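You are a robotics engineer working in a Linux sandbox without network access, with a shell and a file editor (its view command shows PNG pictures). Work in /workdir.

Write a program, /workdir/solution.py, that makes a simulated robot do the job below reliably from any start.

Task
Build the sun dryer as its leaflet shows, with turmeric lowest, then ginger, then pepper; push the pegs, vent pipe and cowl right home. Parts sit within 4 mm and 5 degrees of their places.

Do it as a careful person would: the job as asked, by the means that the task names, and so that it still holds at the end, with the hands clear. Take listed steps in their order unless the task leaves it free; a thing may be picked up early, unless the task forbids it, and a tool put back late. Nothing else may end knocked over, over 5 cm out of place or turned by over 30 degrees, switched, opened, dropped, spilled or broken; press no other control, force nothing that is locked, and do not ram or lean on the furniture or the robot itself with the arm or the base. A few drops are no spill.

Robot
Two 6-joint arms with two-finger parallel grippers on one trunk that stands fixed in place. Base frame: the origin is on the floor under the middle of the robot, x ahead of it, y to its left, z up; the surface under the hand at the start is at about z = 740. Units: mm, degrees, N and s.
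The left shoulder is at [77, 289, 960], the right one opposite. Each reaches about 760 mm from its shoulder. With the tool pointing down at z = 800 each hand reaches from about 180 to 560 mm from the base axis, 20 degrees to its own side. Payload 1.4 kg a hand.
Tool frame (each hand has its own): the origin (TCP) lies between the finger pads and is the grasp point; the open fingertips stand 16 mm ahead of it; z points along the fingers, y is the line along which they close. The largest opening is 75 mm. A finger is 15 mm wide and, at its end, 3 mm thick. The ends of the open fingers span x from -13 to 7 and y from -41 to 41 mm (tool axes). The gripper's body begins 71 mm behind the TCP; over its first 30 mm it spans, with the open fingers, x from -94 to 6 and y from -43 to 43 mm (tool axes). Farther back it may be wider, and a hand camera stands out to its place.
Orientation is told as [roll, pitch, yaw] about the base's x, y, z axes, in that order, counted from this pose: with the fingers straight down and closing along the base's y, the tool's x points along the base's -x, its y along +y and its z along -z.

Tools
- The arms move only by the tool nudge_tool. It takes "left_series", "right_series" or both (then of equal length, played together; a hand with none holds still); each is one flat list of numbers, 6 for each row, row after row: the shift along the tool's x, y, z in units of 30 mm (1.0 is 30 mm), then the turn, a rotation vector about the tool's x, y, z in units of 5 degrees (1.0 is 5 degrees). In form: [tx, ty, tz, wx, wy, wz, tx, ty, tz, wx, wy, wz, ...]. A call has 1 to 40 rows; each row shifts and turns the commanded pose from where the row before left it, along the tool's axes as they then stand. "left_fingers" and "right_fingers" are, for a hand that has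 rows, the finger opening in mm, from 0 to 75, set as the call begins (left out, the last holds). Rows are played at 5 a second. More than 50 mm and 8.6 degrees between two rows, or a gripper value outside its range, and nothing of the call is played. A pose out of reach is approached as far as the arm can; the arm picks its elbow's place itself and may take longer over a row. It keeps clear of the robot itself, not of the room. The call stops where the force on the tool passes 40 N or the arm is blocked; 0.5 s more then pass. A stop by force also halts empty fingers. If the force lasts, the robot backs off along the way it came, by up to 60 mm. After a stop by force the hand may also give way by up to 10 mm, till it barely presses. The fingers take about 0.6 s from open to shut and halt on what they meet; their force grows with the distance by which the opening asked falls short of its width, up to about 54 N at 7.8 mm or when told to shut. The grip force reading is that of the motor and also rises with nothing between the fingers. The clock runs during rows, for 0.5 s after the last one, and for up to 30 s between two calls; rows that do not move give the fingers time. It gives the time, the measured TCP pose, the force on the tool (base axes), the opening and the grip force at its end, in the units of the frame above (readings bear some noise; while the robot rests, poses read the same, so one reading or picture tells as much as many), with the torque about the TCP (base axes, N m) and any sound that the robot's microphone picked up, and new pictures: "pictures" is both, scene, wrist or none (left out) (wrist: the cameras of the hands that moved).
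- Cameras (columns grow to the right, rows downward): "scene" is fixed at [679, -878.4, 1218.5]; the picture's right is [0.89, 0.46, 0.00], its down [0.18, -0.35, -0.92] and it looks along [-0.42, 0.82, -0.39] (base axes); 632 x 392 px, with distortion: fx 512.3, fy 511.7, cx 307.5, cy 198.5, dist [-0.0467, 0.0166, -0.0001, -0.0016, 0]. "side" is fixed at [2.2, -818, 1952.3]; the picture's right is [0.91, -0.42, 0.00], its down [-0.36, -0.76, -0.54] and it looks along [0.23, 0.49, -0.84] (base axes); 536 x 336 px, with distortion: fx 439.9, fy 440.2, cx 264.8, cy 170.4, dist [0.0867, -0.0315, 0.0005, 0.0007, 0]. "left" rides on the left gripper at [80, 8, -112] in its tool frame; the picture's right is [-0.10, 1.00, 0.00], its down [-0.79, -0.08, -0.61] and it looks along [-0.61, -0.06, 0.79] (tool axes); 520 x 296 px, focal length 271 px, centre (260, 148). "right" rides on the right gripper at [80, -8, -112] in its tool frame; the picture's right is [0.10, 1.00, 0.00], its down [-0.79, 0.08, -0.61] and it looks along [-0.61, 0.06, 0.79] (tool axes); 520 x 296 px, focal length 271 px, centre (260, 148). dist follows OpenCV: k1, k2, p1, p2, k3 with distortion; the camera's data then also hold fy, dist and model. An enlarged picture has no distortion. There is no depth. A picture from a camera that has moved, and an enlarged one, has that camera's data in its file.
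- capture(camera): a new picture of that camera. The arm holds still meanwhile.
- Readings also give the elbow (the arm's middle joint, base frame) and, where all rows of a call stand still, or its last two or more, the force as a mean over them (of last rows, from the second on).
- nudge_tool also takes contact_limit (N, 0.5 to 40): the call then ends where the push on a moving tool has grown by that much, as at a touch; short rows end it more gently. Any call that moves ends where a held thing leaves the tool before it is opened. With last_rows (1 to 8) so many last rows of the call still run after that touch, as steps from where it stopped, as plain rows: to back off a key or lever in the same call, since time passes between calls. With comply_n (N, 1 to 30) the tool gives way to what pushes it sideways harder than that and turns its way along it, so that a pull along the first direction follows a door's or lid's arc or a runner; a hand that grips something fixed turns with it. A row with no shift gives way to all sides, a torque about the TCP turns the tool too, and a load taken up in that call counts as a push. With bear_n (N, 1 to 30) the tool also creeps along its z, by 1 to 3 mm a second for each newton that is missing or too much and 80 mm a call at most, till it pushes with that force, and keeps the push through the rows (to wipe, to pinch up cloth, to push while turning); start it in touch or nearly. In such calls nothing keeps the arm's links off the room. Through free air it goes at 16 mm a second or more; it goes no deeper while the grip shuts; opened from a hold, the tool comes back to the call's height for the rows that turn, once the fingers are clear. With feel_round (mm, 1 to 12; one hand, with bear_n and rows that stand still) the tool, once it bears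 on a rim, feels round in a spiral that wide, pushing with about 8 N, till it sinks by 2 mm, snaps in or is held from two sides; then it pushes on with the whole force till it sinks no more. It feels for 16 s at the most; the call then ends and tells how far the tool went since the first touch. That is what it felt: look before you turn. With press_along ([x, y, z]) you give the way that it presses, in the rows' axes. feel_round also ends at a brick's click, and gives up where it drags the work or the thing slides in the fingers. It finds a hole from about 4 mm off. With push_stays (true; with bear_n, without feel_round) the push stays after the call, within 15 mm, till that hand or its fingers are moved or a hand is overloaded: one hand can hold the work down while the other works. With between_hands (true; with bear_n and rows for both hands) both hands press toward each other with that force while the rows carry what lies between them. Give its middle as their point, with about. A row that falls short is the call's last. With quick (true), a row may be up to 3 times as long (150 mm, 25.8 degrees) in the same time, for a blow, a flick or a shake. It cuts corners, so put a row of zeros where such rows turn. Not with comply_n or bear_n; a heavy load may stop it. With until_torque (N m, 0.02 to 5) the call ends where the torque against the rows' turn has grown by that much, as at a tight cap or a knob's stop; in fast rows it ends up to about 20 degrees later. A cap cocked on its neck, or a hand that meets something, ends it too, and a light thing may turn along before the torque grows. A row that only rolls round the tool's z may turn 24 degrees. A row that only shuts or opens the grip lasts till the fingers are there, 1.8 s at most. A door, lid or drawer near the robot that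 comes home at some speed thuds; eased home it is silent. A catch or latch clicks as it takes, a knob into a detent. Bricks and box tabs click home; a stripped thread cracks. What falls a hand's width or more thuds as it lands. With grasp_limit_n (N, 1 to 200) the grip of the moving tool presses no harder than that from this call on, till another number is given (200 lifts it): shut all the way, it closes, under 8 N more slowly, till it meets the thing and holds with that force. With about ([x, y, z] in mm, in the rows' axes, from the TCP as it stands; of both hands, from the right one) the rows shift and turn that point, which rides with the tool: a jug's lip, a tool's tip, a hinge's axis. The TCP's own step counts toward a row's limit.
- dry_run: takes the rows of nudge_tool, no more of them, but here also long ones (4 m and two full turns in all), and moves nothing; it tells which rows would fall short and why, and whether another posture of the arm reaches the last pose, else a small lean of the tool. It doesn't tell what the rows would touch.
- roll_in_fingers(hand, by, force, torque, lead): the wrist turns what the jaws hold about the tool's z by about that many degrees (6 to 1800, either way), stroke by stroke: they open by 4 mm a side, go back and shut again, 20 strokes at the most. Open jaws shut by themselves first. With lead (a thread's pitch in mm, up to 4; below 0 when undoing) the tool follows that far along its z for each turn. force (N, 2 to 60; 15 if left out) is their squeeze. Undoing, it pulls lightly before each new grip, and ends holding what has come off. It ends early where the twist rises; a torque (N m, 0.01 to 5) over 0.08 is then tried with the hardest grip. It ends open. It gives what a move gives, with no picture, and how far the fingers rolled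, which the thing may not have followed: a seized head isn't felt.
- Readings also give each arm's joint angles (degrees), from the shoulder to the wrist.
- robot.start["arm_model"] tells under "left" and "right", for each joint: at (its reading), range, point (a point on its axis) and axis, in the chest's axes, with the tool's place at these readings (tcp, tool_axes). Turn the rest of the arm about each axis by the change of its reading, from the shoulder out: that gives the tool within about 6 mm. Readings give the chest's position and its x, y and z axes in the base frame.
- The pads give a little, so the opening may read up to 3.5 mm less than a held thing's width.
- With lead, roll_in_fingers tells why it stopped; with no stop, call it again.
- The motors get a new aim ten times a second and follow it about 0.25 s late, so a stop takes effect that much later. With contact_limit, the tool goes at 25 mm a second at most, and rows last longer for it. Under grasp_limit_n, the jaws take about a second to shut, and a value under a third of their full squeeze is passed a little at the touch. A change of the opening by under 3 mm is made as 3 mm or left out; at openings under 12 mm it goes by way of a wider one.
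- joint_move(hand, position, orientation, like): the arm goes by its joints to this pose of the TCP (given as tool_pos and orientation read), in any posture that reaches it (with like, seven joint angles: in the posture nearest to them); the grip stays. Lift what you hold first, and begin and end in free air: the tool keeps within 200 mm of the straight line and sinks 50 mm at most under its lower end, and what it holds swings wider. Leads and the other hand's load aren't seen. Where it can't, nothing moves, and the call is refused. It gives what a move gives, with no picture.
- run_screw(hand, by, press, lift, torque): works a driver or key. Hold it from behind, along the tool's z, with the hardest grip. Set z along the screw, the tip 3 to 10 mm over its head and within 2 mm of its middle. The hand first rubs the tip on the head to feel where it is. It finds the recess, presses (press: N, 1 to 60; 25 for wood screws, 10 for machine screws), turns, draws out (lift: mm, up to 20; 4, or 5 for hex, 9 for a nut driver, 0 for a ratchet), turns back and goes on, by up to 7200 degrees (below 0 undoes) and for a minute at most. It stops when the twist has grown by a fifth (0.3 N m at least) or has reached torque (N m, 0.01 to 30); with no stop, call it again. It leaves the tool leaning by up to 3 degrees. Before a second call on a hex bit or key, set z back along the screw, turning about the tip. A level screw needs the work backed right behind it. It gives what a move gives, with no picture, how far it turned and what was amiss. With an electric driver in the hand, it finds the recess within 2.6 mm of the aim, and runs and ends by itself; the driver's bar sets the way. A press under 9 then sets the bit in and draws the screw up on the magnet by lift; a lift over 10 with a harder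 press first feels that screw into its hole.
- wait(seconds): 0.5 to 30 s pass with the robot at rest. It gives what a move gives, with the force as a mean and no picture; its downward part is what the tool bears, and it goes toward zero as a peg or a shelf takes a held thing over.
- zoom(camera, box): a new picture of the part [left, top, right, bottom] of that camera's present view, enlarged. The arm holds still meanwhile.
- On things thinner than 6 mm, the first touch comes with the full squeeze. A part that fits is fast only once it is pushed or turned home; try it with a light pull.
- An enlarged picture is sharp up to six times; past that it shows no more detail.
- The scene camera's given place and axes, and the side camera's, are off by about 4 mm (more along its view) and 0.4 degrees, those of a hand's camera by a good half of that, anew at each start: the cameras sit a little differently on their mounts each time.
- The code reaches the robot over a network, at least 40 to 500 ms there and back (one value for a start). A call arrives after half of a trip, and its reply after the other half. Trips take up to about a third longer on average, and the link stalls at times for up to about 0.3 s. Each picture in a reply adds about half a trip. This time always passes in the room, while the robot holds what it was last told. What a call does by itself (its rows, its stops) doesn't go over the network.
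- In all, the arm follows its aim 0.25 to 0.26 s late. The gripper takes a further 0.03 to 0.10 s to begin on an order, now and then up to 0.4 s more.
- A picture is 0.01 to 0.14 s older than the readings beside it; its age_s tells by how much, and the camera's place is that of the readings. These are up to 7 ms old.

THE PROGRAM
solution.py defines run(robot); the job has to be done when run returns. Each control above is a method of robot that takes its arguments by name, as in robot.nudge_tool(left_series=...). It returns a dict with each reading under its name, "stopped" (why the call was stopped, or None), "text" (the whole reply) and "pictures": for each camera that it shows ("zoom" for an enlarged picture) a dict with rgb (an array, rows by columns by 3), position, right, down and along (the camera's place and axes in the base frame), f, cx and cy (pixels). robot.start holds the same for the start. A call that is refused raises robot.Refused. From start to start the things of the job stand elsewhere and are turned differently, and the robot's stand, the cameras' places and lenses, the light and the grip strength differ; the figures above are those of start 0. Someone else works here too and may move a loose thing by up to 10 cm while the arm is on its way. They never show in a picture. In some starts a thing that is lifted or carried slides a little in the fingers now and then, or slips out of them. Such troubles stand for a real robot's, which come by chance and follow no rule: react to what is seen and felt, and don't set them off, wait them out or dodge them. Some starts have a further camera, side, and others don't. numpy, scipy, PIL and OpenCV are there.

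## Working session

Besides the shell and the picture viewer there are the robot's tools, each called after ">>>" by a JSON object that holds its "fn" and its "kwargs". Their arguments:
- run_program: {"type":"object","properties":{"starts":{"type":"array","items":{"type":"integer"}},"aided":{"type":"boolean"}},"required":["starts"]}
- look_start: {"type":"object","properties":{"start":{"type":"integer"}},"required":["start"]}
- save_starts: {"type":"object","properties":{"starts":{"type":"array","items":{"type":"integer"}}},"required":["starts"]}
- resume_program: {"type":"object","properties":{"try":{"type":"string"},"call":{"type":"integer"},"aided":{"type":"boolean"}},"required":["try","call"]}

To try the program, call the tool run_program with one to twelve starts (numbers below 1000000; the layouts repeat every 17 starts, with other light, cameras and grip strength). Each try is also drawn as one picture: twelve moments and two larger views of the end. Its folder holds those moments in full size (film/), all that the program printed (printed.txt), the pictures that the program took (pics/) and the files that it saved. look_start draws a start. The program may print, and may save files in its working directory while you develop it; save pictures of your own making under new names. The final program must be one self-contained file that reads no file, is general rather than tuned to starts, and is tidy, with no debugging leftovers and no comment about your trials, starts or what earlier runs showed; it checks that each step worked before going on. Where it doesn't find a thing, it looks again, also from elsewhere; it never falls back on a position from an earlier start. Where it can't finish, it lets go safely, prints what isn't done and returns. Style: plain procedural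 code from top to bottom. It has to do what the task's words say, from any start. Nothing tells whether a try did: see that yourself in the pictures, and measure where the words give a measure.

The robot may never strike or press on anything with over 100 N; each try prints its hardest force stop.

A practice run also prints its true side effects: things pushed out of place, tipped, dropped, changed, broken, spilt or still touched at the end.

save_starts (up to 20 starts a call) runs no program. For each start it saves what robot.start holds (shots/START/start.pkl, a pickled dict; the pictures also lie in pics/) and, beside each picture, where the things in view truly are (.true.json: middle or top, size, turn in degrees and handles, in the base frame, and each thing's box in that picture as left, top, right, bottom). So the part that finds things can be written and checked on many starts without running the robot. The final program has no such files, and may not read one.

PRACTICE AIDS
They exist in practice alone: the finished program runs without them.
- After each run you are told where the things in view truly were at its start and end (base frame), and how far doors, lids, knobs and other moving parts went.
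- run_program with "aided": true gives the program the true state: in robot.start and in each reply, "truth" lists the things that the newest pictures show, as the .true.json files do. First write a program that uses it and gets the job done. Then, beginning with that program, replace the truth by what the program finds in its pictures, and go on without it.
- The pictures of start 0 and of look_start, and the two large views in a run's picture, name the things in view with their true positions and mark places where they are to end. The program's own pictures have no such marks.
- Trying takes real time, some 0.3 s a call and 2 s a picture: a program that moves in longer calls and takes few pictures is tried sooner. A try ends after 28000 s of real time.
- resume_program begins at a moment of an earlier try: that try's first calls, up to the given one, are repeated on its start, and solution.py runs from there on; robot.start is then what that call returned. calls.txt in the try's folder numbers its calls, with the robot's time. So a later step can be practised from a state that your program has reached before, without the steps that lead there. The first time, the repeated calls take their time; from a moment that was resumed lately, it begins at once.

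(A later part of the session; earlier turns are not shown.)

```bash
cd /workdir && cat src/70_motion.py src/80_skills.py
```

```text
# ---------------------------------------------------------------- moving

ROW_UNITS = np.r_[30.0, 30, 30, np.radians([5, 5, 5])]
STICTION = np.array([0.04, 0.15, 0.1, 0.24, 0.28, 0.26])  # degrees by which a moving joint trails its aim
STIFFNESS = np.array([310.0, 350, 300, 12, 12, 12])  # N m per radian
HARDEST_PUSH = 32


class Setback(Exception):
    """A step did not work; its text says how."""


def control(name, **arguments):
    reply = getattr(W['robot'], name)(**arguments)
    take_readings(reply)
    W['snaps'] += str(reply.get('heard', '')).count('snap')
    return reply


def nudge(hand, steps, gap=None, **options):
    """Plays steps (poses, each in the tool's axes after the one before) and keeps track of the arm's aim."""
    rows = to_twist(np.asarray(steps)) / ROW_UNITS
    if gap is not None:
        options[hand + '_fingers'] = float(gap)
    reply = control('nudge_tool', **{hand + '_series': rows.ravel().tolist()}, **options)
    aims = [W['aim'][hand]]
    for step in from_twist(rows * ROW_UNITS):
        aims += list(between(aims[-1], aims[-1] @ step, 8))
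    W['aim'][hand] = aims[apart(np.array(aims), W['state'][hand]['read'])[0].argmin() if reply['stopped'] else -1]
    if 'measured' in str(reply['stopped']):
        W['aim'][hand] = W['state'][hand]['read']
    return not reply['stopped']


def follow(hand, q, gap=None, **options):
    """Goes through true joint angles, one a row. Tells whether the arm got through without a stop."""
    errors, state, last = W['x'][W['arms'][hand]], W['state'][hand], true_joints(hand)
    play, trail, aims = state['play'], W['trail'][hand], [state['q']]
    for row in q:
        moving = np.abs(row - last) > 0.04
        trail = np.where(moving, np.sign(row - last) * STICTION, trail)
        play = -np.sign(trail[0]) if moving[0] else play
        last = np.where(moving, row, last)
        aims.append(row - error_terms(hand, row - errors[:6], play) @ errors + trail - W['trail'][hand])
    poses = link_frames(hand, np.array(aims), nominal_mount(hand))[5]
    steps = inv(poses[:-1]) @ poses[1:]
    through = all(nudge(hand, steps[first:first + 40], gap, **options) for first in range(0, len(steps), 40))
    moved = W['state'][hand]['q'] - state['q']
    short = np.clip(W['trail'][hand] + aims[-1] - W['state'][hand]['q'], -STICTION, STICTION)
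    W['trail'][hand] = np.where(np.abs(moved) > 0.5, trail, short)
    return through


def eased(count):
    return (1 - np.cos(np.linspace(0, np.pi, count + 1)[1:, None])) / 2


def travel(hand, path, gap=None):
    for goal in path[1:]:
        start = true_joints(hand)
        tool = tool_at(hand, np.linspace(start, goal, 21))
        mm, degrees = apart(tool[:-1], tool[1:])
        count = int(20 * max(mm.max() / 22, degrees.max() / 4.6)) + 3
        if not follow(hand, start + (goal - start) * eased(count), gap):
            raise Setback('the arm was stopped on its way')
    W['aim'][hand] = W['state'][hand]['read']


def glide(hand, T, pace=8.0, gap=None, **options):
    """Takes the tool straight to a pose, by pace mm a row. Tells whether it got through without a stop."""
    slack = from_twist(W['x'][W['nodes'][hand]['at']])
    mm, degrees = apart(pose(hand), T)
    q = joints_for(hand, between(pose(hand), T, int(max(mm / pace, 2 * degrees / pace)) + 1) @ inv(slack))
    if joint_room(hand, q).min() < -3:
        raise Setback('a pose is out of reach')
    return follow(hand, q, gap, **options)


def miss(hand, T, points, free=(0, 0, 0)):
    """How far points that ride with the tool are from where the pose T puts them, save along a free direction."""
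    errors = apply(T @ inv(pose(hand)), points) - points
    return np.linalg.norm(errors - 0.7 * np.outer(errors @ free, free), axis=1).max()


def settle(hand, T, tolerance, free=(0, 0, 1), tries=5):
    """Goes to a pose in free air and corrects what the soft joints leave."""
    for _ in range(tries):
        name = W['held'][hand]
        points = outline(name) if name else apply(pose(hand), [(0, 0, 10), (0, 0, -30), (20, 0, 0)])
        log('  miss', miss(hand, T, points, free))  # DEV
        if miss(hand, T, points, free) < tolerance:
            break
        if not glide(hand, T, 6):
            raise Setback('the arm was stopped on its way')
    W['aim'][hand] = W['state'][hand]['read']


def set_fingers(hand, gap, **options):
    nudge(hand, [np.eye(4)] * 3, gap, **options)


def relax(hand):
    """Takes the arm's aim back to where the tool is, so that it no longer presses."""
    log('  lead', tw(inv(W['state'][hand]['read']) @ W['aim'][hand]))  # DEV
    mm, degrees = apart(W['aim'][hand], W['state'][hand]['read'])
    if mm > 3:
        poses = np.concatenate([[W['aim'][hand]], between(W['aim'][hand], W['state'][hand]['read'], int(mm / 10 + degrees / 4) + 2)])
        nudge(hand, inv(poses[:-1]) @ poses[1:])


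def press_down(hand, point):
    """Pushes straight down at a point, harder by steps, until something snaps. Tells whether it did.

    Each joint's aim leads by its share of the torque, so that the soft wrist pushes without tilting the tool."""
    points, axes = joint_axes(hand, link_frames(hand, true_joints(hand), pose('mount ' + hand)))
    lead = np.degrees((axes * np.cross((point - points) / 1000, (0, 0, -1))).sum(1) / STIFFNESS)
    start, snaps, force = W['state'][hand]['q'], W['snaps'], 0

    def ramp(forces):
        poses = link_frames(hand, start + np.outer(forces, lead), nominal_mount(hand))[5]
        return nudge(hand, inv(poses[:-1]) @ poses[1:])

    while force < HARDEST_PUSH and W['snaps'] == snaps:
        force += 4
        if not ramp(force - np.array([4, 2, 0, 0, 0])):
            return W['snaps'] > snaps
    ramp(np.linspace(force, 0, force // 3 + 2))
    return W['snaps'] > snaps
# ---------------------------------------------------------------- handling

# What takes a part, where that isn't both sides, and how high above their own origins such parts take it.
ANCHORS = {'side': (), 'pipe': ('roof',), 'cowl': ('pipe',)}
MOUTH_HEIGHTS = {'side': 125, 'roof': 28, 'pipe': 54}


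def path_to(hand, goal, gap):
    name, upright = W['held'][hand], None
    balls = gripper_balls(max(gap, W['state'][hand]['gap']))
    if name:
        T = relative(name, hand)[0]
        balls = np.vstack([balls, load_balls(name, T)])
        upright = T[:3, 2] if KIND[name] == 'tray' else None
    return find_path(hand, true_joints(hand), goal, balls, obstacles(hand, [name]), upright)


def go(hand, goal, gap=None):
    """Takes an arm to true joint angles by a clear way. The fingers go to gap as it sets off if they have room, else at the end."""
    path = path_to(hand, goal, gap or 0)
    if path is None:
        raise Setback('no clear way was found')
    sweep = np.vstack([gripper_balls(width) for width in np.linspace(W['state'][hand]['gap'], gap or 0, 5)])
    roomy = clearance(hand, true_joints(hand)[None], sweep, obstacles(hand), -20)[0] > 6
    travel(hand, path, gap if roomy else None)
    if gap is not None and not roomy:
        set_fingers(hand, gap)


def go_near(hand, poses, gap=None):
    """Goes to the first of some tool poses that is within reach and has room, or else to the roomiest."""
    name, q = W['held'][hand], joints_for(hand, poses)
    balls = gripper_balls(gap or W['state'][hand]['gap'])
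    if name:
        balls = np.vstack([balls, load_balls(name, relative(name, hand)[0])])
    go(hand, q[np.minimum(clearance(hand, q, balls, obstacles(hand, [name])), 10).argmax()], gap)


def park(hand):
    if np.abs(true_joints(hand) - PARK).max() > 10:
        go(hand, PARK)


def pass_through(hand, offsets, **options):
    """Moves the tool, without turning it, through offsets from where it is."""
    start = pose(hand)
    return all(glide(hand, shift(*offset) @ start, **options) for offset in offsets)


def misfit(name, T):
    """How far a thing is from a pose, in mm and degrees, going by the nearest of its like poses."""
    offsets = inv(T @ ALIKE[KIND[name]]) @ pose(name)
    middle, turns = model_of(name)['middle'], to_twist(offsets)[:, 3:] * (1, 1, model_of(name)['turns'] > 0)
    nearest = apart(np.eye(4), offsets)[1].argmin()
    return np.linalg.norm(apply(offsets[nearest], middle) - middle), np.degrees(np.linalg.norm(turns[nearest]))


def site_pose(name, site):
    """Where a thing has to go at a site; in the dryer, that goes by where the parts that take it really are."""
    if site['frame'] != 'base':
        return (pose(site['frame']) if site['frame'] else np.eye(4)) @ site['seat']
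    anchors, base = ANCHORS.get(KIND[name], SIDES), pose('base')
    if name in PEGS:
        anchors = [min(SIDES, key=lambda side: apart(W['seated'][side], site['seat'])[0])]
    if not anchors:
        return base @ site['seat']
    real = np.array([apply(relative(other, 'base')[0], (0, 0, MOUTH_HEIGHTS[KIND[other]]))[0] for other in anchors])
    ideal = np.array([apply(W['seated'][other], (0, 0, MOUTH_HEIGHTS[KIND[other]]))[0] for other in anchors])
    skew = np.degrees((real[0, 1] - real[-1, 1]) / (ideal[0, 0] - ideal[-1, 0])) if len(anchors) == 2 else 0.0
    return base @ shift(*(real - ideal).mean(0)) @ turn('z', skew) @ site['seat']


def in_tool_spread(name, T, mm, degrees):
    """Covariance, in a held thing's axes, from standard deviations in the tool's; T is its pose in the tool."""
    A = adjoint(inv(T))
    return without_spin(name, A @ spread(mm, degrees) @ A.T)


def check_place(name, pictures):
    """Makes sure that a thing still stands where it was seen."""
    before = pose(name)
    spreads = [level_spread(name, before, 0.3, 0.3), level_spread(name, before, 10, 7)]
    matches = study_together(pictures, name, spreads)
    log('  place', name, np.round(matches, 2), misfit(name, before))  # DEV
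    if max(matches, default=1) > GOOD_MATCH and misfit(name, before)[0] < 8:
        return
    if max(matches, default=1) < GOOD_MATCH and W['nodes'][name]['parent'] is None:
        for T in lookalikes(name, before)[::-1]:
            put(name, None, T, level_spread(name, T, 4, 4))
            if max(study_together(pictures, name, spreads[:1]), default=0) > GOOD_MATCH:
                break
    raise Setback(f'the {name} was not where it had been seen')


def check_grip(hand, pictures):
    """Measures how the held thing sits in the fingers; it can slide and turn between their pads."""
    name = W['held'][hand]
    T = relative(name, hand)[0]
    spreads = [in_tool_spread(name, T, (1.2, 0.15, 1.2), (0.5, 2, 0.5)), in_tool_spread(name, T, (8, 0.3, 8), (1.5, 12, 1.5))]
    matches = study_together(pictures, name, spreads)
    log('  grip', name, np.round(matches, 2), 'slid', tw(relative(name, hand)[0] @ inv(W['nodes'][name]['pose'])))  # DEV
    if W['state'][hand]['gap'] < 1.5:
        raise Setback(f'the {name} slipped out of the fingers')
    return max(matches, default=0) > GOOD_MATCH


def look_at(cameras, points, names):
    """Enlarged pictures of some points, with the named things fitted to them."""
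    pictures = [picture for picture in (snapshot(camera, points) for camera in cameras) if picture]
    for picture in pictures:
        study(picture, names)
    return pictures


def dryer(leave_out=None):
    return ['base'] + [name for name in W['seated'] if name != leave_out]


def take(name, plan):
    """Looks at a thing from close by, grips it, lifts it and checks the grip."""
    hand, grasp, opening = plan['hand'], plan['poses'], plan['openings']
    park(OTHER[hand])
    backed = [shift(z=up) @ pose(name) @ grasp @ shift(z=-back) for back, up in ((65, 0), (45, 25), (25, 45), (0, 60), (0, 42))]
    go_near(hand, np.array(backed), opening)
    study(snapshot(hand), [other for other in W['things'] if other != name])
    check_place(name, look_at([hand], outline(name), []))
    log_truth(name)  # DEV
    go(hand, joints_for(hand, shift(z=18) @ pose(name) @ grasp))
    settle(hand, shift(z=18) @ pose(name) @ grasp, 1.2)
    check_place(name, look_at([hand], outline(name), []))
    settle(hand, shift(z=18) @ pose(name) @ grasp, 1.2)
    if not glide(hand, pose(name) @ grasp, 5, contact_limit=14) and not glide(hand, pose(name) @ grasp, 4, contact_limit=10):
        raise Setback('the fingers met something')
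    settle(hand, pose(name) @ grasp, 1.2, (0, 0, 0), 3)
    log('  before grip', tw(inv(pose(hand)) @ pose(name) @ grasp))  # DEV
    set_fingers(hand, 0)
    if abs(W['state'][hand]['gap'] - plan['widths'] + 1.2) > 3.2:
        set_fingers(hand, opening)
        raise Setback(f'the fingers missed the {name}')
    in_hand = from_twist(to_twist(relative(name, hand)[0] @ grasp) * (1, 0, 1, 0, 1, 0)) @ inv(grasp)
    put(name, hand, in_hand, in_tool_spread(name, in_hand, (0.8, 0.3, 0.8), 0.8))
    W['held'][hand] = name
    W['seated'].pop(name, None)
    W['pushed'].discard(name)
    pass_through(hand, plan['source']['loaded'][::-1], pace=6)
    check_grip(hand, look_at([hand, 'scene'], outline(name), []))
    mm, degrees = apart(inv(in_hand), inv(relative(name, hand)[0]))
    if mm > 7 or degrees > 12:
        raise Setback(f'the {name} slid in the fingers')


def like_pose(hand, name, site):
    """The like pose in which the held thing goes to a site most easily with the grip as it is, or None."""
    grasp = dict(poses=inv(relative(name, hand)[0])[None], widths=np.array([W['grip']['widths']]),
                 openings=np.array([W['grip']['openings']]))
    costs = rate_grasps(hand, name, dict(site, pose=site_pose(name, site)), grasp, obstacles(hand, [name], False), -1.5)[:, 0]
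    return ALIKE[KIND[name]][costs.argmin()] if np.isfinite(costs.min()) else None


def look_at_work(hand, name, site, helper=False):
    """Measures a held part together with what is to take it; the other hand's camera can add a view."""
    points = np.vstack([outline(name), apply(site_pose(name, site) @ inv(pose(name)), outline(name))])
    fixed = {'base': dryer(), 'holder': ['holder'], None: []}[site['frame']]
    view = find_view(OTHER[hand], points, [name], (200, 380)) if helper else None
    path = path_to(OTHER[hand], view, 12) if view is not None else None
    if path:
        travel(OTHER[hand], path, 12)
    pictures = look_at(['scene', hand] + [OTHER[hand]] * bool(path), points, [])
    if fixed:
        matches = study_together(pictures, fixed[0], [level_spread(fixed[0], pose(fixed[0]), mm, mm / 2) for mm in (0.2, 6)])
        for other in fixed[1:]:
            loosen(other, without_spin(other, spread(0.15, 0.15)))
        matches += [match for picture in pictures for match in study(picture, fixed[1:]).values()]
        if max(matches, default=1) < FAIR_MATCH:
            raise Setback(f'the {fixed[0]} was not where it had been seen')
    seen = check_grip(hand, pictures)
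    log('  doubt', doubt(name, 'base'), 'helper', bool(path))  # DEV
    park(OTHER[hand])
    return seen


def slide_in(hand, goal, way):
    """Follows a way in by feel. Gives the number of its points that were reached before the part was held up."""
    for k in range(1, len(way)):
        direction = (way[k] - way[k - 1]) / np.linalg.norm(way[k] - way[k - 1])
        for _ in range(2):
            glide(hand, goal(way[k]), 4, contact_limit=16)
            lag = (goal(way[k]) - pose(hand))[:3, 3] @ direction
            log('  at', way[k], 'lag', lag, tw(inv(goal(way[k])) @ pose(hand)))  # DEV
            if lag < 2.6:
                break
        else:
            return k
    return len(way)


def let_go(hand, name, site):
    """Takes the push off a thing that stands, opens the fingers, backs away and sees where it has come to rest."""
    relax(hand)
    T = pose(name)
    set_fingers(hand, W['grip']['openings'])
    W['held'][hand] = None
    if site['frame']:
        put(name, site['frame'], inv(pose(site['frame'])) @ T, without_spin(name, spread(0.8, 0.8)))
    else:
        T = shift(*T[:2, 3], site['seat'][2, 3]) @ inv(shift(*site['seat'][:3, 3])) @ site['seat'] @ site['like']
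        put(name, None, T, level_spread(name, T, 2.5, 2.5))
    if 'home' in site:
        W['seated'][name] = site['home']
    pass_through(hand, site['empty'])
    pictures = look_at([hand, 'scene'], outline(name), dryer(name))
    wide = without_spin(name, spread(5, 5)) if site['frame'] else level_spread(name, T, 10, 10)
    matches = study_together(pictures, name, [wide * 0, wide])
    log('  result', name, np.round(matches, 2), misfit(name, site_pose(name, site)))  # DEV
    log_truth(name)  # DEV
    if max(matches, default=1) < FAIR_MATCH:
        raise Setback(f'the {name} did not stay where it was put')


def put_in(hand, name, site):
    """Carries the held thing to a site and puts it in; where it is held up, it is drawn back and measured anew."""
    def goal(offset):
        return shift(*offset) @ site_pose(name, site) @ site['like'] @ inv(relative(name, hand)[0])

    def choose_like():
        site['like'] = like_pose(hand, name, site)
        if site['like'] is None:
            raise Setback(f'with this grip, the place for the {name} is out of reach')

    look, mouth, *inside = site['loaded']
    steps = int(np.linalg.norm(inside[0] - mouth) / 4.5) + 2 if inside else 1
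    way = np.vstack([np.linspace(mouth, (inside + [mouth])[0], steps)] + inside[1:] + [(0, 0, 0.5 * (name in PEGS))])
    choose_like()
    go_near(hand, np.array([goal(look + (0, 0, rise)) for rise in (25, 12, 0)]))
    look_at_work(hand, name, site)
    for attempt in range(4):
        choose_like()
        go(hand, joints_for(hand, goal(look)))
        settle(hand, goal(look), 1.2)
        seen = look_at_work(hand, name, site, attempt > 0)
        if site['frame'] and not attempt and (not seen or doubt(name, site['frame']) > 0.8):
            look_at_work(hand, name, site, True)
        log_truth(name)  # DEV
        checkpoint('hover ' + name)  # DEV
        inward = (way[1] - way[0]) / np.linalg.norm(way[1] - way[0])
        aside = np.cross(inward, RNG.normal(0, 0.5 * max(attempt - 1, 0), 3))
        settle(hand, goal(look), 1.5)
        settle(hand, goal(mouth + aside), 0.7, inward)
        snaps, reached = W['snaps'], slide_in(hand, goal, way + aside)
        if reached == len(way):
            if name not in PEGS:
                glide(hand, goal((0, 0, -1.5)), 2, contact_limit=12)
            look_at_work(hand, name, site)
            mm, degrees = misfit(name, site_pose(name, site))
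            log('  held misfit', mm, degrees)  # DEV
            if mm < (3.2 if site['frame'] else 6) and degrees < 6:
                if name in ('pipe', 'cowl') and 'home' in site:
                    push_home(hand, name, snaps)
                return let_go(hand, name, site)
        relax(hand)
        for offset in list(way[:reached][::-1]) + [look]:
            if np.linalg.norm((goal(offset) - pose(hand))[:3, 3]) > 8:
                glide(hand, goal(offset), 6)
    raise Setback(f'the {name} would not go in')


def push_home(hand, name, snaps):
    """Presses the held pipe or cowl down until it snaps in; snaps is the count from before it was set on."""
    for _ in range(2):
        if W['snaps'] == snaps:
            relax(hand)
            press_down(hand, pose(name)[:3, 3])
    if W['snaps'] > snaps:
        W['pushed'].add(name)


def pinch_home(name):
    """Squeezes a peg that has been started home between two fingers, so that the push doesn't shift the dryer."""
    site, (poses, costs), choices = seat_site(name, W['seated'][name]), pinch_poses(20000), []
    short = -(inv(site_pose(name, site)) @ pose(name))[0, 3]
    behind, opening = shift(-max(short - 13, 0)), min(48 + 2 * max(short, 0), 75)
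    for hand in HANDS:
        boxes, rooms, gaps = obstacles(hand, [name], False), [], []
        for offset, gap in ((shift(z=30) @ behind, opening), (behind, opening), (np.eye(4), 46)):
            q = joints_for(hand, site_pose(name, site) @ offset @ poses)
            rooms.append(joint_room(hand, q))
            gaps.append(clearance(hand, q, gripper_balls(gap), boxes))
        room, gap = np.min(rooms, 0), np.min(gaps, 0)
        choices += [dict(hand=hand, poses=poses[k], costs=costs[k] + 15 / room[k] + 2 / gap[k])
                    for k in np.flatnonzero((room > 1.5) & (gap > 0.5))]
    plan = cheapest(choices)
    hand = plan['hand']
    log('  pinch', hand, short, plan['costs'], len(choices), tw(plan['poses']))  # DEV

    def goal(offset):
        return site_pose(name, site) @ offset @ plan['poses']

    park(OTHER[hand])
    go(hand, joints_for(hand, goal(shift(z=30) @ behind)), opening)
    settle(hand, goal(shift(z=18) @ behind), 1.5)
    look_at([hand, 'scene'], np.vstack([outline(name), apply(site_pose(name, site), box(-30, 40, -35, 35, -20, 20))]), dryer())
    settle(hand, goal(shift(z=18) @ behind), 1.0)
    if not glide(hand, goal(behind), 4, contact_limit=14) and not glide(hand, goal(behind), 3, contact_limit=10):
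        raise Setback('the fingers met something')
    settle(hand, goal(np.eye(4)), 0.8, (0, 0, 0), 4)
    checkpoint('pinch ' + name)  # DEV
    snaps = W['snaps']
    set_fingers(hand, 0)
    set_fingers(hand, 0)
    if W['snaps'] > snaps:
        W['pushed'].add(name)
    set_fingers(hand, 52)
    pass_through(hand, RISE)
    loosen(name, np.diag([short ** 2 / 9, 0.1, 0.1, 1e-3, 1e-3, 1e-3]))
    W['x'][W['nodes'][name]['at']][0] += short * (name in W['pushed'])
    pictures = look_at([hand, 'scene'], outline(name), dryer(name))
    matches = study_together(pictures, name, [np.zeros((6, 6)), np.diag([short ** 2, 0, 0, 0, 0, 0])])
    log('  pinched', name in W['pushed'], np.round(matches, 2), misfit(name, site_pose(name, site)))  # DEV
    W['pushed'].add(name)  # DEV
    log_truth(name)  # DEV
```

```bash
cd /workdir && cat src/90_job.py src/45_looking.py dev/hooks.py
```

```text
# ---------------------------------------------------------------- the job

SURVEY = np.array([[-10, -5, 85, 78, 105, -100], [15, -5, 90, 75, 115, -90], [40, -10, 95, 70, 120, -100],
                   [60, 20, 75, 60, 110, -100], [45, 35, 55, 70, 110, -100], [25, 5, 85, 75, 90, 0],
                   [35, 10, 80, 70, 75, 90]], float)  # joint angles that hold a hand's camera high over the bench
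OVER_BENCH, OVER_BACK = (0, 900, -900, 900, 0, TABLE + 175, 0), (580, 900, -900, 900, 0, TABLE + 275, 0)
BY_SIZE = ('base', 'holder', 'roof') + SIDES + PANELS + TRAYS + ('leaflet', 'pipe', 'cowl') + PEGS
MOST_SETBACKS, MOST_TRIES = 14, 14


def survey_pictures(scatter):
    """Pictures of the whole bench from high above; scatter (degrees) gives other viewpoints."""
    for hand in HANDS:
        park(hand)
    pictures = [snapshot('scene')]
    for hand in HANDS:
        poses = SURVEY + RNG.uniform(-scatter, scatter, SURVEY.shape) * (1.5, 0.7, 0.7, 0.7, 1, 2)
        for q in poses[clearance(hand, poses, gripper_balls(12), obstacles(hand)) > 25]:
            path = path_to(hand, q, 12)
            if path:
                travel(hand, path, 12)
                pictures.append(snapshot(hand))
        park(hand)
    return pictures


def find_rack(pictures):
    """Finds the holder with the four boards that stand in it at the start."""
    if find('rack', pictures, REST_POSES['rack']):
        W['nodes']['holder'] = W['nodes'].pop('rack')
        W['things'][-1:] = ['holder', *IN_HOLDER]
        for name, T in IN_HOLDER.items():
            put(name, 'holder', T, spread((0.5, 0.5, 0.2), 0.3) + level_spread(name, T, 1.0, 0.3))


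def drop_moved(pictures):
    """Forgets those things that the pictures no longer show where they were."""
    now = dict(state=dict(W['state']))
    for name in [name for name in BY_SIZE if name in W['things']]:
        loosen(name, level_spread(name, pose(name), *((0.7, 0.5) if name in W['seated'] else (2, 1.5))))
        shown = by_sight(pictures, name)[:4]
        match = study_stored(shown, name)
        log('   still', name, len(shown), match)  # DEV
        if len(shown) > 1 and match < (POOR_MATCH if name in W['done'] else FAIR_MATCH):
            W['things'].remove(name)
            W['seated'].pop(name, None)
            W['done'] = [other for other in W['done'] if other != name]
    revisit(now)


def survey(needed):
    """Looks over the bench, checks what is known and finds what isn't. It looks again from elsewhere for what is needed."""
    pictures = []
    for scatter in (0, 12, 20):
        new = survey_pictures(scatter)
        drop_moved(new)
        pictures, missing = new + pictures[:16], [name for name in BY_SIZE if name not in W['things']]
        for name in missing:
            if name == 'holder' and name not in W['nodes']:
                find_rack(pictures)
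            elif name not in W['things'] and (name not in IN_HOLDER or 'holder' in W['nodes']):
                find(name, pictures, REST_POSES[KIND[name]])
        name_trays(pictures, [name for name in TRAYS if name in missing and name in W['things']])
        if all(name in W['things'] for name in needed):
            note_bench(pictures)
            W['unseen'] += [OVER_BACK] * ('leaflet' not in W['things'])
            note_survey(pictures)  # DEV
            return
    raise Setback('not found: ' + ', '.join(name for name in needed if name not in W['things']))


def set_aside(hand, name):
    """Puts a held part back where it came from or, failing that, on a free place."""
    sites = [W['grip']['source']] + sorted(stopover_sites(name, 2000), key=lambda site: site['cost'])[:200]
    usable = (site for site in sites if like_pose(hand, name, site) is not None)
    for site in itertools.islice(usable, 3):
        try:
            return put_in(hand, name, site)
        except Setback as problem:
            log('  SETBACK aside', problem)  # DEV
            if not W['held'][hand] or W['state'][hand]['gap'] < 1.5:
                return None
    for _ in range(12):
        lower = shift(z=-min(25, outline(name)[:, 2].min() - TABLE + 3)) @ pose(hand)
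        if not joint_room(hand, joints_for(hand, lower)) > 0 or not glide(hand, lower, 4, contact_limit=8):
            break
    relax(hand)
    return set_fingers(hand, W['grip']['openings'])


def free_hands():
    """Leaves both hands empty and clear of the work, whatever state a step was left in."""
    for hand in HANDS:
        name = W['held'][hand]
        if name and W['state'][hand]['gap'] > 1.5:
            set_aside(hand, name)
        if W['held'][hand]:
            W['held'][hand] = None
            W['things'].remove(name)
        if pose(hand)[2, 3] < TABLE + 260:
            relax(hand)
            balls, boxes = gripper_balls(W['state'][hand]['gap']), obstacles(hand)
            poses = np.array([shift(z=up) @ pose(hand) @ shift(z=-back) for up, back in ((40, 0), (25, 20), (0, 40), (20, 0))])
            gaps = np.minimum(clearance(hand, joints_for(hand, poses), balls, boxes), 12)
            if gaps.max() > -20:
                glide(hand, poses[gaps.argmax()], 6, contact_limit=20)


def attempt(name, step, *arguments):
    """Tries a step for a part. After a setback it first frees the hands and looks over the bench again."""
    try:
        if W['upset'] or name not in W['things']:
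            free_hands()
            survey(['base', name])
            W['upset'] = False
        else:
            step(name, *arguments)
    except Setback as problem:
        log('SETBACK', name, problem)  # DEV
        W['setbacks'] += 1
        W['upset'] = True
        if W['setbacks'] > MOST_SETBACKS:
            raise


def move(name, plan):
    log('PLAN', name, plan['hand'], plan['costs'], plan['target']['frame'], tw(plan['poses']))  # DEV
    checkpoint(name)  # DEV
    W['grip'] = plan
    take(name, plan)
    put_in(plan['hand'], name, plan['target'])


def make_handy(name, later):
    """Moves a part that could not go straight to its seat at its step to a place from which it can."""
    if all(plan['costs'] > 40 for plan in direct_plans(name, site_of(name), later['endings'], later['boxes'])):
        plans = relays(name, site_of(name), boxes_for(name), later['endings'], later['boxes'])
        if plans:
            move(name, cheapest(plans))
    W['handy'].add(name)


def is_home(name, front):
    if name not in W['seated'] or (name in PUSH_FITS and name not in W['pushed']):
        return False
    mm, degrees = np.array([misfit(name, pose('base') @ front @ seat) for seat in SEATS.get(name, SEATS.get(KIND[name]))]).min(0)
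    log('  home?', name, mm, degrees)  # DEV
    return mm < 3.3 and degrees < 4.2


def advance(name, front):
    """Does the next thing that brings a part toward its home."""
    if is_home(name, front):
        W['done'].append(name)
    elif name in PEGS and name in W['seated'] and misfit(name, pose('base') @ W['seated'][name])[0] < 24:
        pinch_home(name)
    else:
        move(name, choose_plan(name, front))


def build():
    W['unseen'] = [OVER_BENCH, OVER_BACK]
    survey(('base',) + STEPS)
    rehearsals = [(turn('z', degrees), rehearse(turn('z', degrees))) for degrees in (0, 180)]
    front, steps = min(rehearsals, key=lambda rehearsal: sum(step['cost'] for step in rehearsal[1].values()))
    log('front', heading(front), {name: round(step['cost']) for name, step in steps.items()})  # DEV
    W['front'] = front  # DEV
    for name in PUSH_FITS:  # the growing dryer can bar the way to small parts that lie close to it
        for _ in range(6):
            if name not in W['handy']:
                attempt(name, make_handy, steps[name])
    assemble(front)


def assemble(front):
    tries = dict.fromkeys(STEPS, 0)
    while len(W['done']) < len(STEPS):
        name = next(name for name in STEPS if name not in W['done'])
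        tries[name] += 1
        if tries[name] > MOST_TRIES:
            raise Setback(f'the {name} did not come to sit in its place')
        attempt(name, advance, front)


def run(robot):
    W['robot'] = robot
    W['robot'] = dev_start(robot)  # DEV
    start_filter(robot.start)
    for stint in (build, free_hands, lambda: park('left'), lambda: park('right')):
        try:
            stint()
        except (Setback, robot.Refused) as problem:
            print('Stopped:', problem)
    left_over = [name for name in STEPS if name not in W['done']]
    print('Not done: ' + ', '.join(left_over) if left_over else 'The dryer is built.')
    dev_end()  # DEV
# ---------------------------------------------------------------- looking

GOOD_MATCH = 0.62
FINEST = 5.0  # pixels per mm; larger pictures show details that the models lack


def outline(name):
    corners = model_of(name)['corners']
    return apply(pose(name), box(*np.column_stack([corners.min(0), corners.max(0)]).ravel()))


def snapshot(camera, points=None):
    """A new picture; with points in the world, enlarged to the part that shows them. None if they are out of view."""
    lens = W['cameras'][camera]
    size = np.array(lens['size'], float)
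    if points is not None:
        points = apply(inv(pose('eye ' + camera)), points)
        uv = project(lens, points)
        low, high = np.clip(uv.min(0) - 6, 0, size), np.clip(uv.max(0) + 6, 0, size)
        if (high - low).min() < 10:
            return None
        part = size * max(((high - low) / size).max(), 1 / 6, lens['f'] / max(points[:, 2].min(), 1) / FINEST)
        if part[0] < 0.85 * size[0]:
            corner = np.clip((low + high - part) / 2, 0, size - part)
            reply = control('zoom', camera=camera, box=np.round(np.r_[corner, corner + part]).astype(int).tolist())
            return make_picture(camera, reply['pictures']['zoom'])
    return make_picture(camera, control('capture', camera=camera)['pictures'][camera])


def study(picture, names):
    """Fits things to a picture, the best known first. Gives the match of each that should show."""
    matches = {}
    note_picture(picture, names)  # DEV
    for name in sorted(names, key=lambda name: doubt(name, picture['eye'])) if picture else ():
        fit = fit_thing(picture, name)
        if fit:
            matches[name] = fit['match']
            note_fit(picture, name, fit)  # DEV
            if fit['match'] > GOOD_MATCH:
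                accept(picture, name, fit)
    return matches


def study_together(pictures, name, spreads):
    """Fits one thing to several pictures. It tries each picture first, and each added covariance, till all fit well."""
    before, results = (W['x'], W['P']), []
    for (k, cov), first in itertools.product(enumerate(spreads), range(len(pictures))):
        W['x'], W['P'] = before[0].copy(), before[1].copy()
        loosen(name, cov)
        matches = [m for picture in pictures[first:] + pictures[:first] for m in study(picture, [name]).values()]
        results.append((np.sum(matches) - 0.06 * k, matches, W['x'], W['P']))
        if min(matches, default=1) > 0.75:
            break
    _, matches, W['x'], W['P'] = max(results, key=lambda result: result[0], default=(0, [], *before))
    return matches


def share_seen(camera, points, leave_out):
    scene = stage(camera, leave_out)
    points = apply(scene['to_camera'], points)
    shown = (points[:, 2] > 20) & within(W['cameras'][camera], project(W['cameras'][camera], points), 5)
    return in_sight(points[shown], scene['solids'], scene['balls']).sum() / len(points)


def find_view(hand, points, leave_out, distances):
    """Joint angles from which a hand's camera sees many of the points, or None."""
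    eye, count, state = W['nodes']['eye ' + hand]['pose'], 600, W['state'][hand]
    T = (turn('z', RNG.uniform(0, 360, count)) @ turn('y', RNG.uniform(0, 70, count))
         @ turn('z', RNG.uniform(0, 360, count)) @ DOWN @ eye)
    distance = RNG.uniform(*distances, count)
    T[:, :3, 3] = points.mean(0) - distance[:, None] * (T[:, :3, :3] @ (0, -0.26, 0.97))
    q = joints_for(hand, T @ inv(eye))
    usable = (joint_room(hand, q) > 4) & (clearance(hand, q, gripper_balls(state['gap']), obstacles(hand)) > 28)
    effort = distance / 1500 + np.linalg.norm((q - true_joints(hand)) * JOINT_WEIGHTS, axis=1) / 1500
    errors, scores = true_joints(hand) - state['q'], {}
    for k in np.flatnonzero(usable)[:25]:
        W['state'][hand] = dict(q=q[k] - errors, play=0.0, gap=state['gap'])
        scores[k] = share_seen(hand, points, leave_out) - effort[k]
    W['state'][hand] = state
    return q[max(scores, key=scores.get)] if scores else None
# ---- dev hooks
import os as _os,pickle as _pk,time as _tm,json as _js,glob as _gl
np.set_printoptions(precision=2,suppress=True,linewidth=170)
DEV=dict(log=None,calls=0,truth=[],t=0,pics=0,t0=_tm.time())
_NAME={'slate dryer base':'base','dryer side':'side','black back panel':'back','turmeric tray':'turmeric','ginger tray':'ginger','pepper tray':'pepper','framed front pane':'pane','glazed dryer roof':'roof','roof peg':'peg','black vent pipe':'pipe','vent cowl':'cowl','panel holder':'holder','sun dryer leaflet':'leaflet'}
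def log(*a):
    s=' '.join(f'{x:.2f}' if isinstance(x,float) else str(x) for x in a)
    if DEV['log']: DEV['log'].write(s+'\n');DEV['log'].flush()
    elif DEV.get('echo'): print(s)
def tw(T): return np.round(to_twist(T)*[1,1,1,57.3,57.3,57.3],2)
def note_fit(picture,name,fit):
    d=apart(relative(name,picture['eye'])[0],fit['pose'])
    log(f"      fit {picture['camera']} f{picture['f']:.0f} {name} m{fit['match']:.2f} n{fit['worth']:.0f} w{fit['width']:.1f} d{d[0]:.1f}mm {d[1]:.1f}deg")
class Proxy:
    def __init__(s,r): s.r=r;s.start=r.start;s.Refused=r.Refused;DEV['truth']=r.start.get('truth',[])
    def __getattr__(s,k):
        f=getattr(s.r,k)
        def g(**a):
            r=f(**a);DEV['calls']+=1;DEV['t']=r.get('time_s',DEV['t']);DEV['reply']=r
            if r.get('truth'): DEV['truth']=r['truth']
            h=[h for h in HANDS if h+'_series' in a]
            o=f"  [{DEV['calls']}] {DEV['t']:.0f}s {k}"
            if h:
                h=h[0];rows=np.reshape(a[h+'_series'],(-1,6))
                o+=f" {h} n{len(rows)} {np.linalg.norm(rows[:,:3],axis=1).sum()*30:.1f}mm pos{r[h+'_tool_pos']} F{r.get(h+'_mean force',r[h+'_ft_force'])} gap{r[h+'_finger_gap']} g{r[h+'_finger_force']}"
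            o+=' '+' '.join(f'{x}={y}' for x,y in a.items() if not x.endswith('_series'))
            if r.get('stopped'): o+=' STOPPED '+str(r['stopped'])
            extra=[l for l in r['text'].splitlines() if not l.startswith(('time_s','left_','right_','chest','left joints','right joints'))]
            if extra and k not in('zoom','capture'): o+=' || '+' '.join(extra)[:400]
            log(o);return r
        return g
def dev_start(robot):
    DEV['log']=open('log.txt','w');DEV['s']=int(_os.getcwd().split('start')[-1].split('_')[0]);return Proxy(robot)
def checkpoint(tag):
    d={k:v for k,v in W.items() if k not in('robot','layers','pictures')}
    _pk.dump((d,DEV['calls']),open(f"ck_{DEV['calls']:04d}_{tag.replace(' ','')}.pkl",'wb'));log('== checkpoint',tag,'call',DEV['calls'],f"cpu {_tm.process_time():.0f} wall {_tm.time()-DEV['t0']:.0f}")
def restore(path):
    d,DEV['calls']=_pk.load(open(path,'rb'));W.update(d)
def _tpose(t):
    n=_NAME[t['name']];c=t['centre'];T=shift(c[0],c[1],t['foot_top_z'][0])@turn('z',t['yaw'])
    if n=='side': return T@shift(-5)
    if n=='leaflet': return T@turn('z',90)@shift(-96.5)@REST_POSES[n][0]
    return T@REST_POSES[KIND.get(n,n)][0]
def dev_layout(s):
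    th={}
    for f in sorted(_gl.glob(f'/workdir/shots/{s%17}/pics/*.true.json')):
        for t in _js.load(open(f))['things']:
            if t['name'] in _NAME: th[(t['name'],tuple(t['centre']))]=t
    out={}
    for t in sorted(th.values(),key=lambda t:-t['centre'][1]):
        n=_NAME[t['name']]
        if n in('side','peg'): n+=' 2' if n+' 1' in out else ' 1'
        out[n]=_tpose(t)
    if 'holder' not in out: out['holder']=out['side 1']@inv(IN_HOLDER['side 1'])
    return out
def log_truth(name):
    """true middle of a thing against the estimate, in the dryer's axes"""
    c=apply(pose(name),model_of(name)['middle'])[0]
    L=[t for t in DEV['truth'] if _NAME.get(t['name'])==name.split()[0]]
    if not L: return
    t=min(L,key=lambda t:np.linalg.norm(t['centre']-c));B=pose('base')
    log('    truth',name,'in base',apply(inv(B),t['centre'])[0],'est',apply(inv(B),c)[0],'yaw',t['yaw'],'est',round(heading(pose(name)),1),'tilt',t.get('tilt'),t['foot_top_z'],t['size'])
def note_picture(picture,names):
    if not DEV['log'] or not picture or picture.get('noted'): return
    picture['noted']=1;_os.makedirs('snap',exist_ok=True)
    d={k:v for k,v in W.items() if k not in('robot','layers','pictures')}
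    picture.setdefault('call',DEV['calls']);k=picture['call']
    while _os.path.exists(f'snap/{k}.pkl'): k=str(k)+'b'
    _pk.dump((d,picture,list(names)),open(f'snap/{k}.pkl','wb'));log('    snap',k)
def note_survey(pictures):
    if DEV['log'] and not _os.path.exists('survey.pkl'):
        _pk.dump(({k:v for k,v in W.items() if k not in('robot','layers')},[{k:v for k,v in p.items() if k!='shades'} for p in pictures],DEV['truth']),open('survey_done.pkl','wb'))
def dev_end():
    checkpoint('end');print('setbacks',W['setbacks'],'cpu',round(_tm.process_time()))
```

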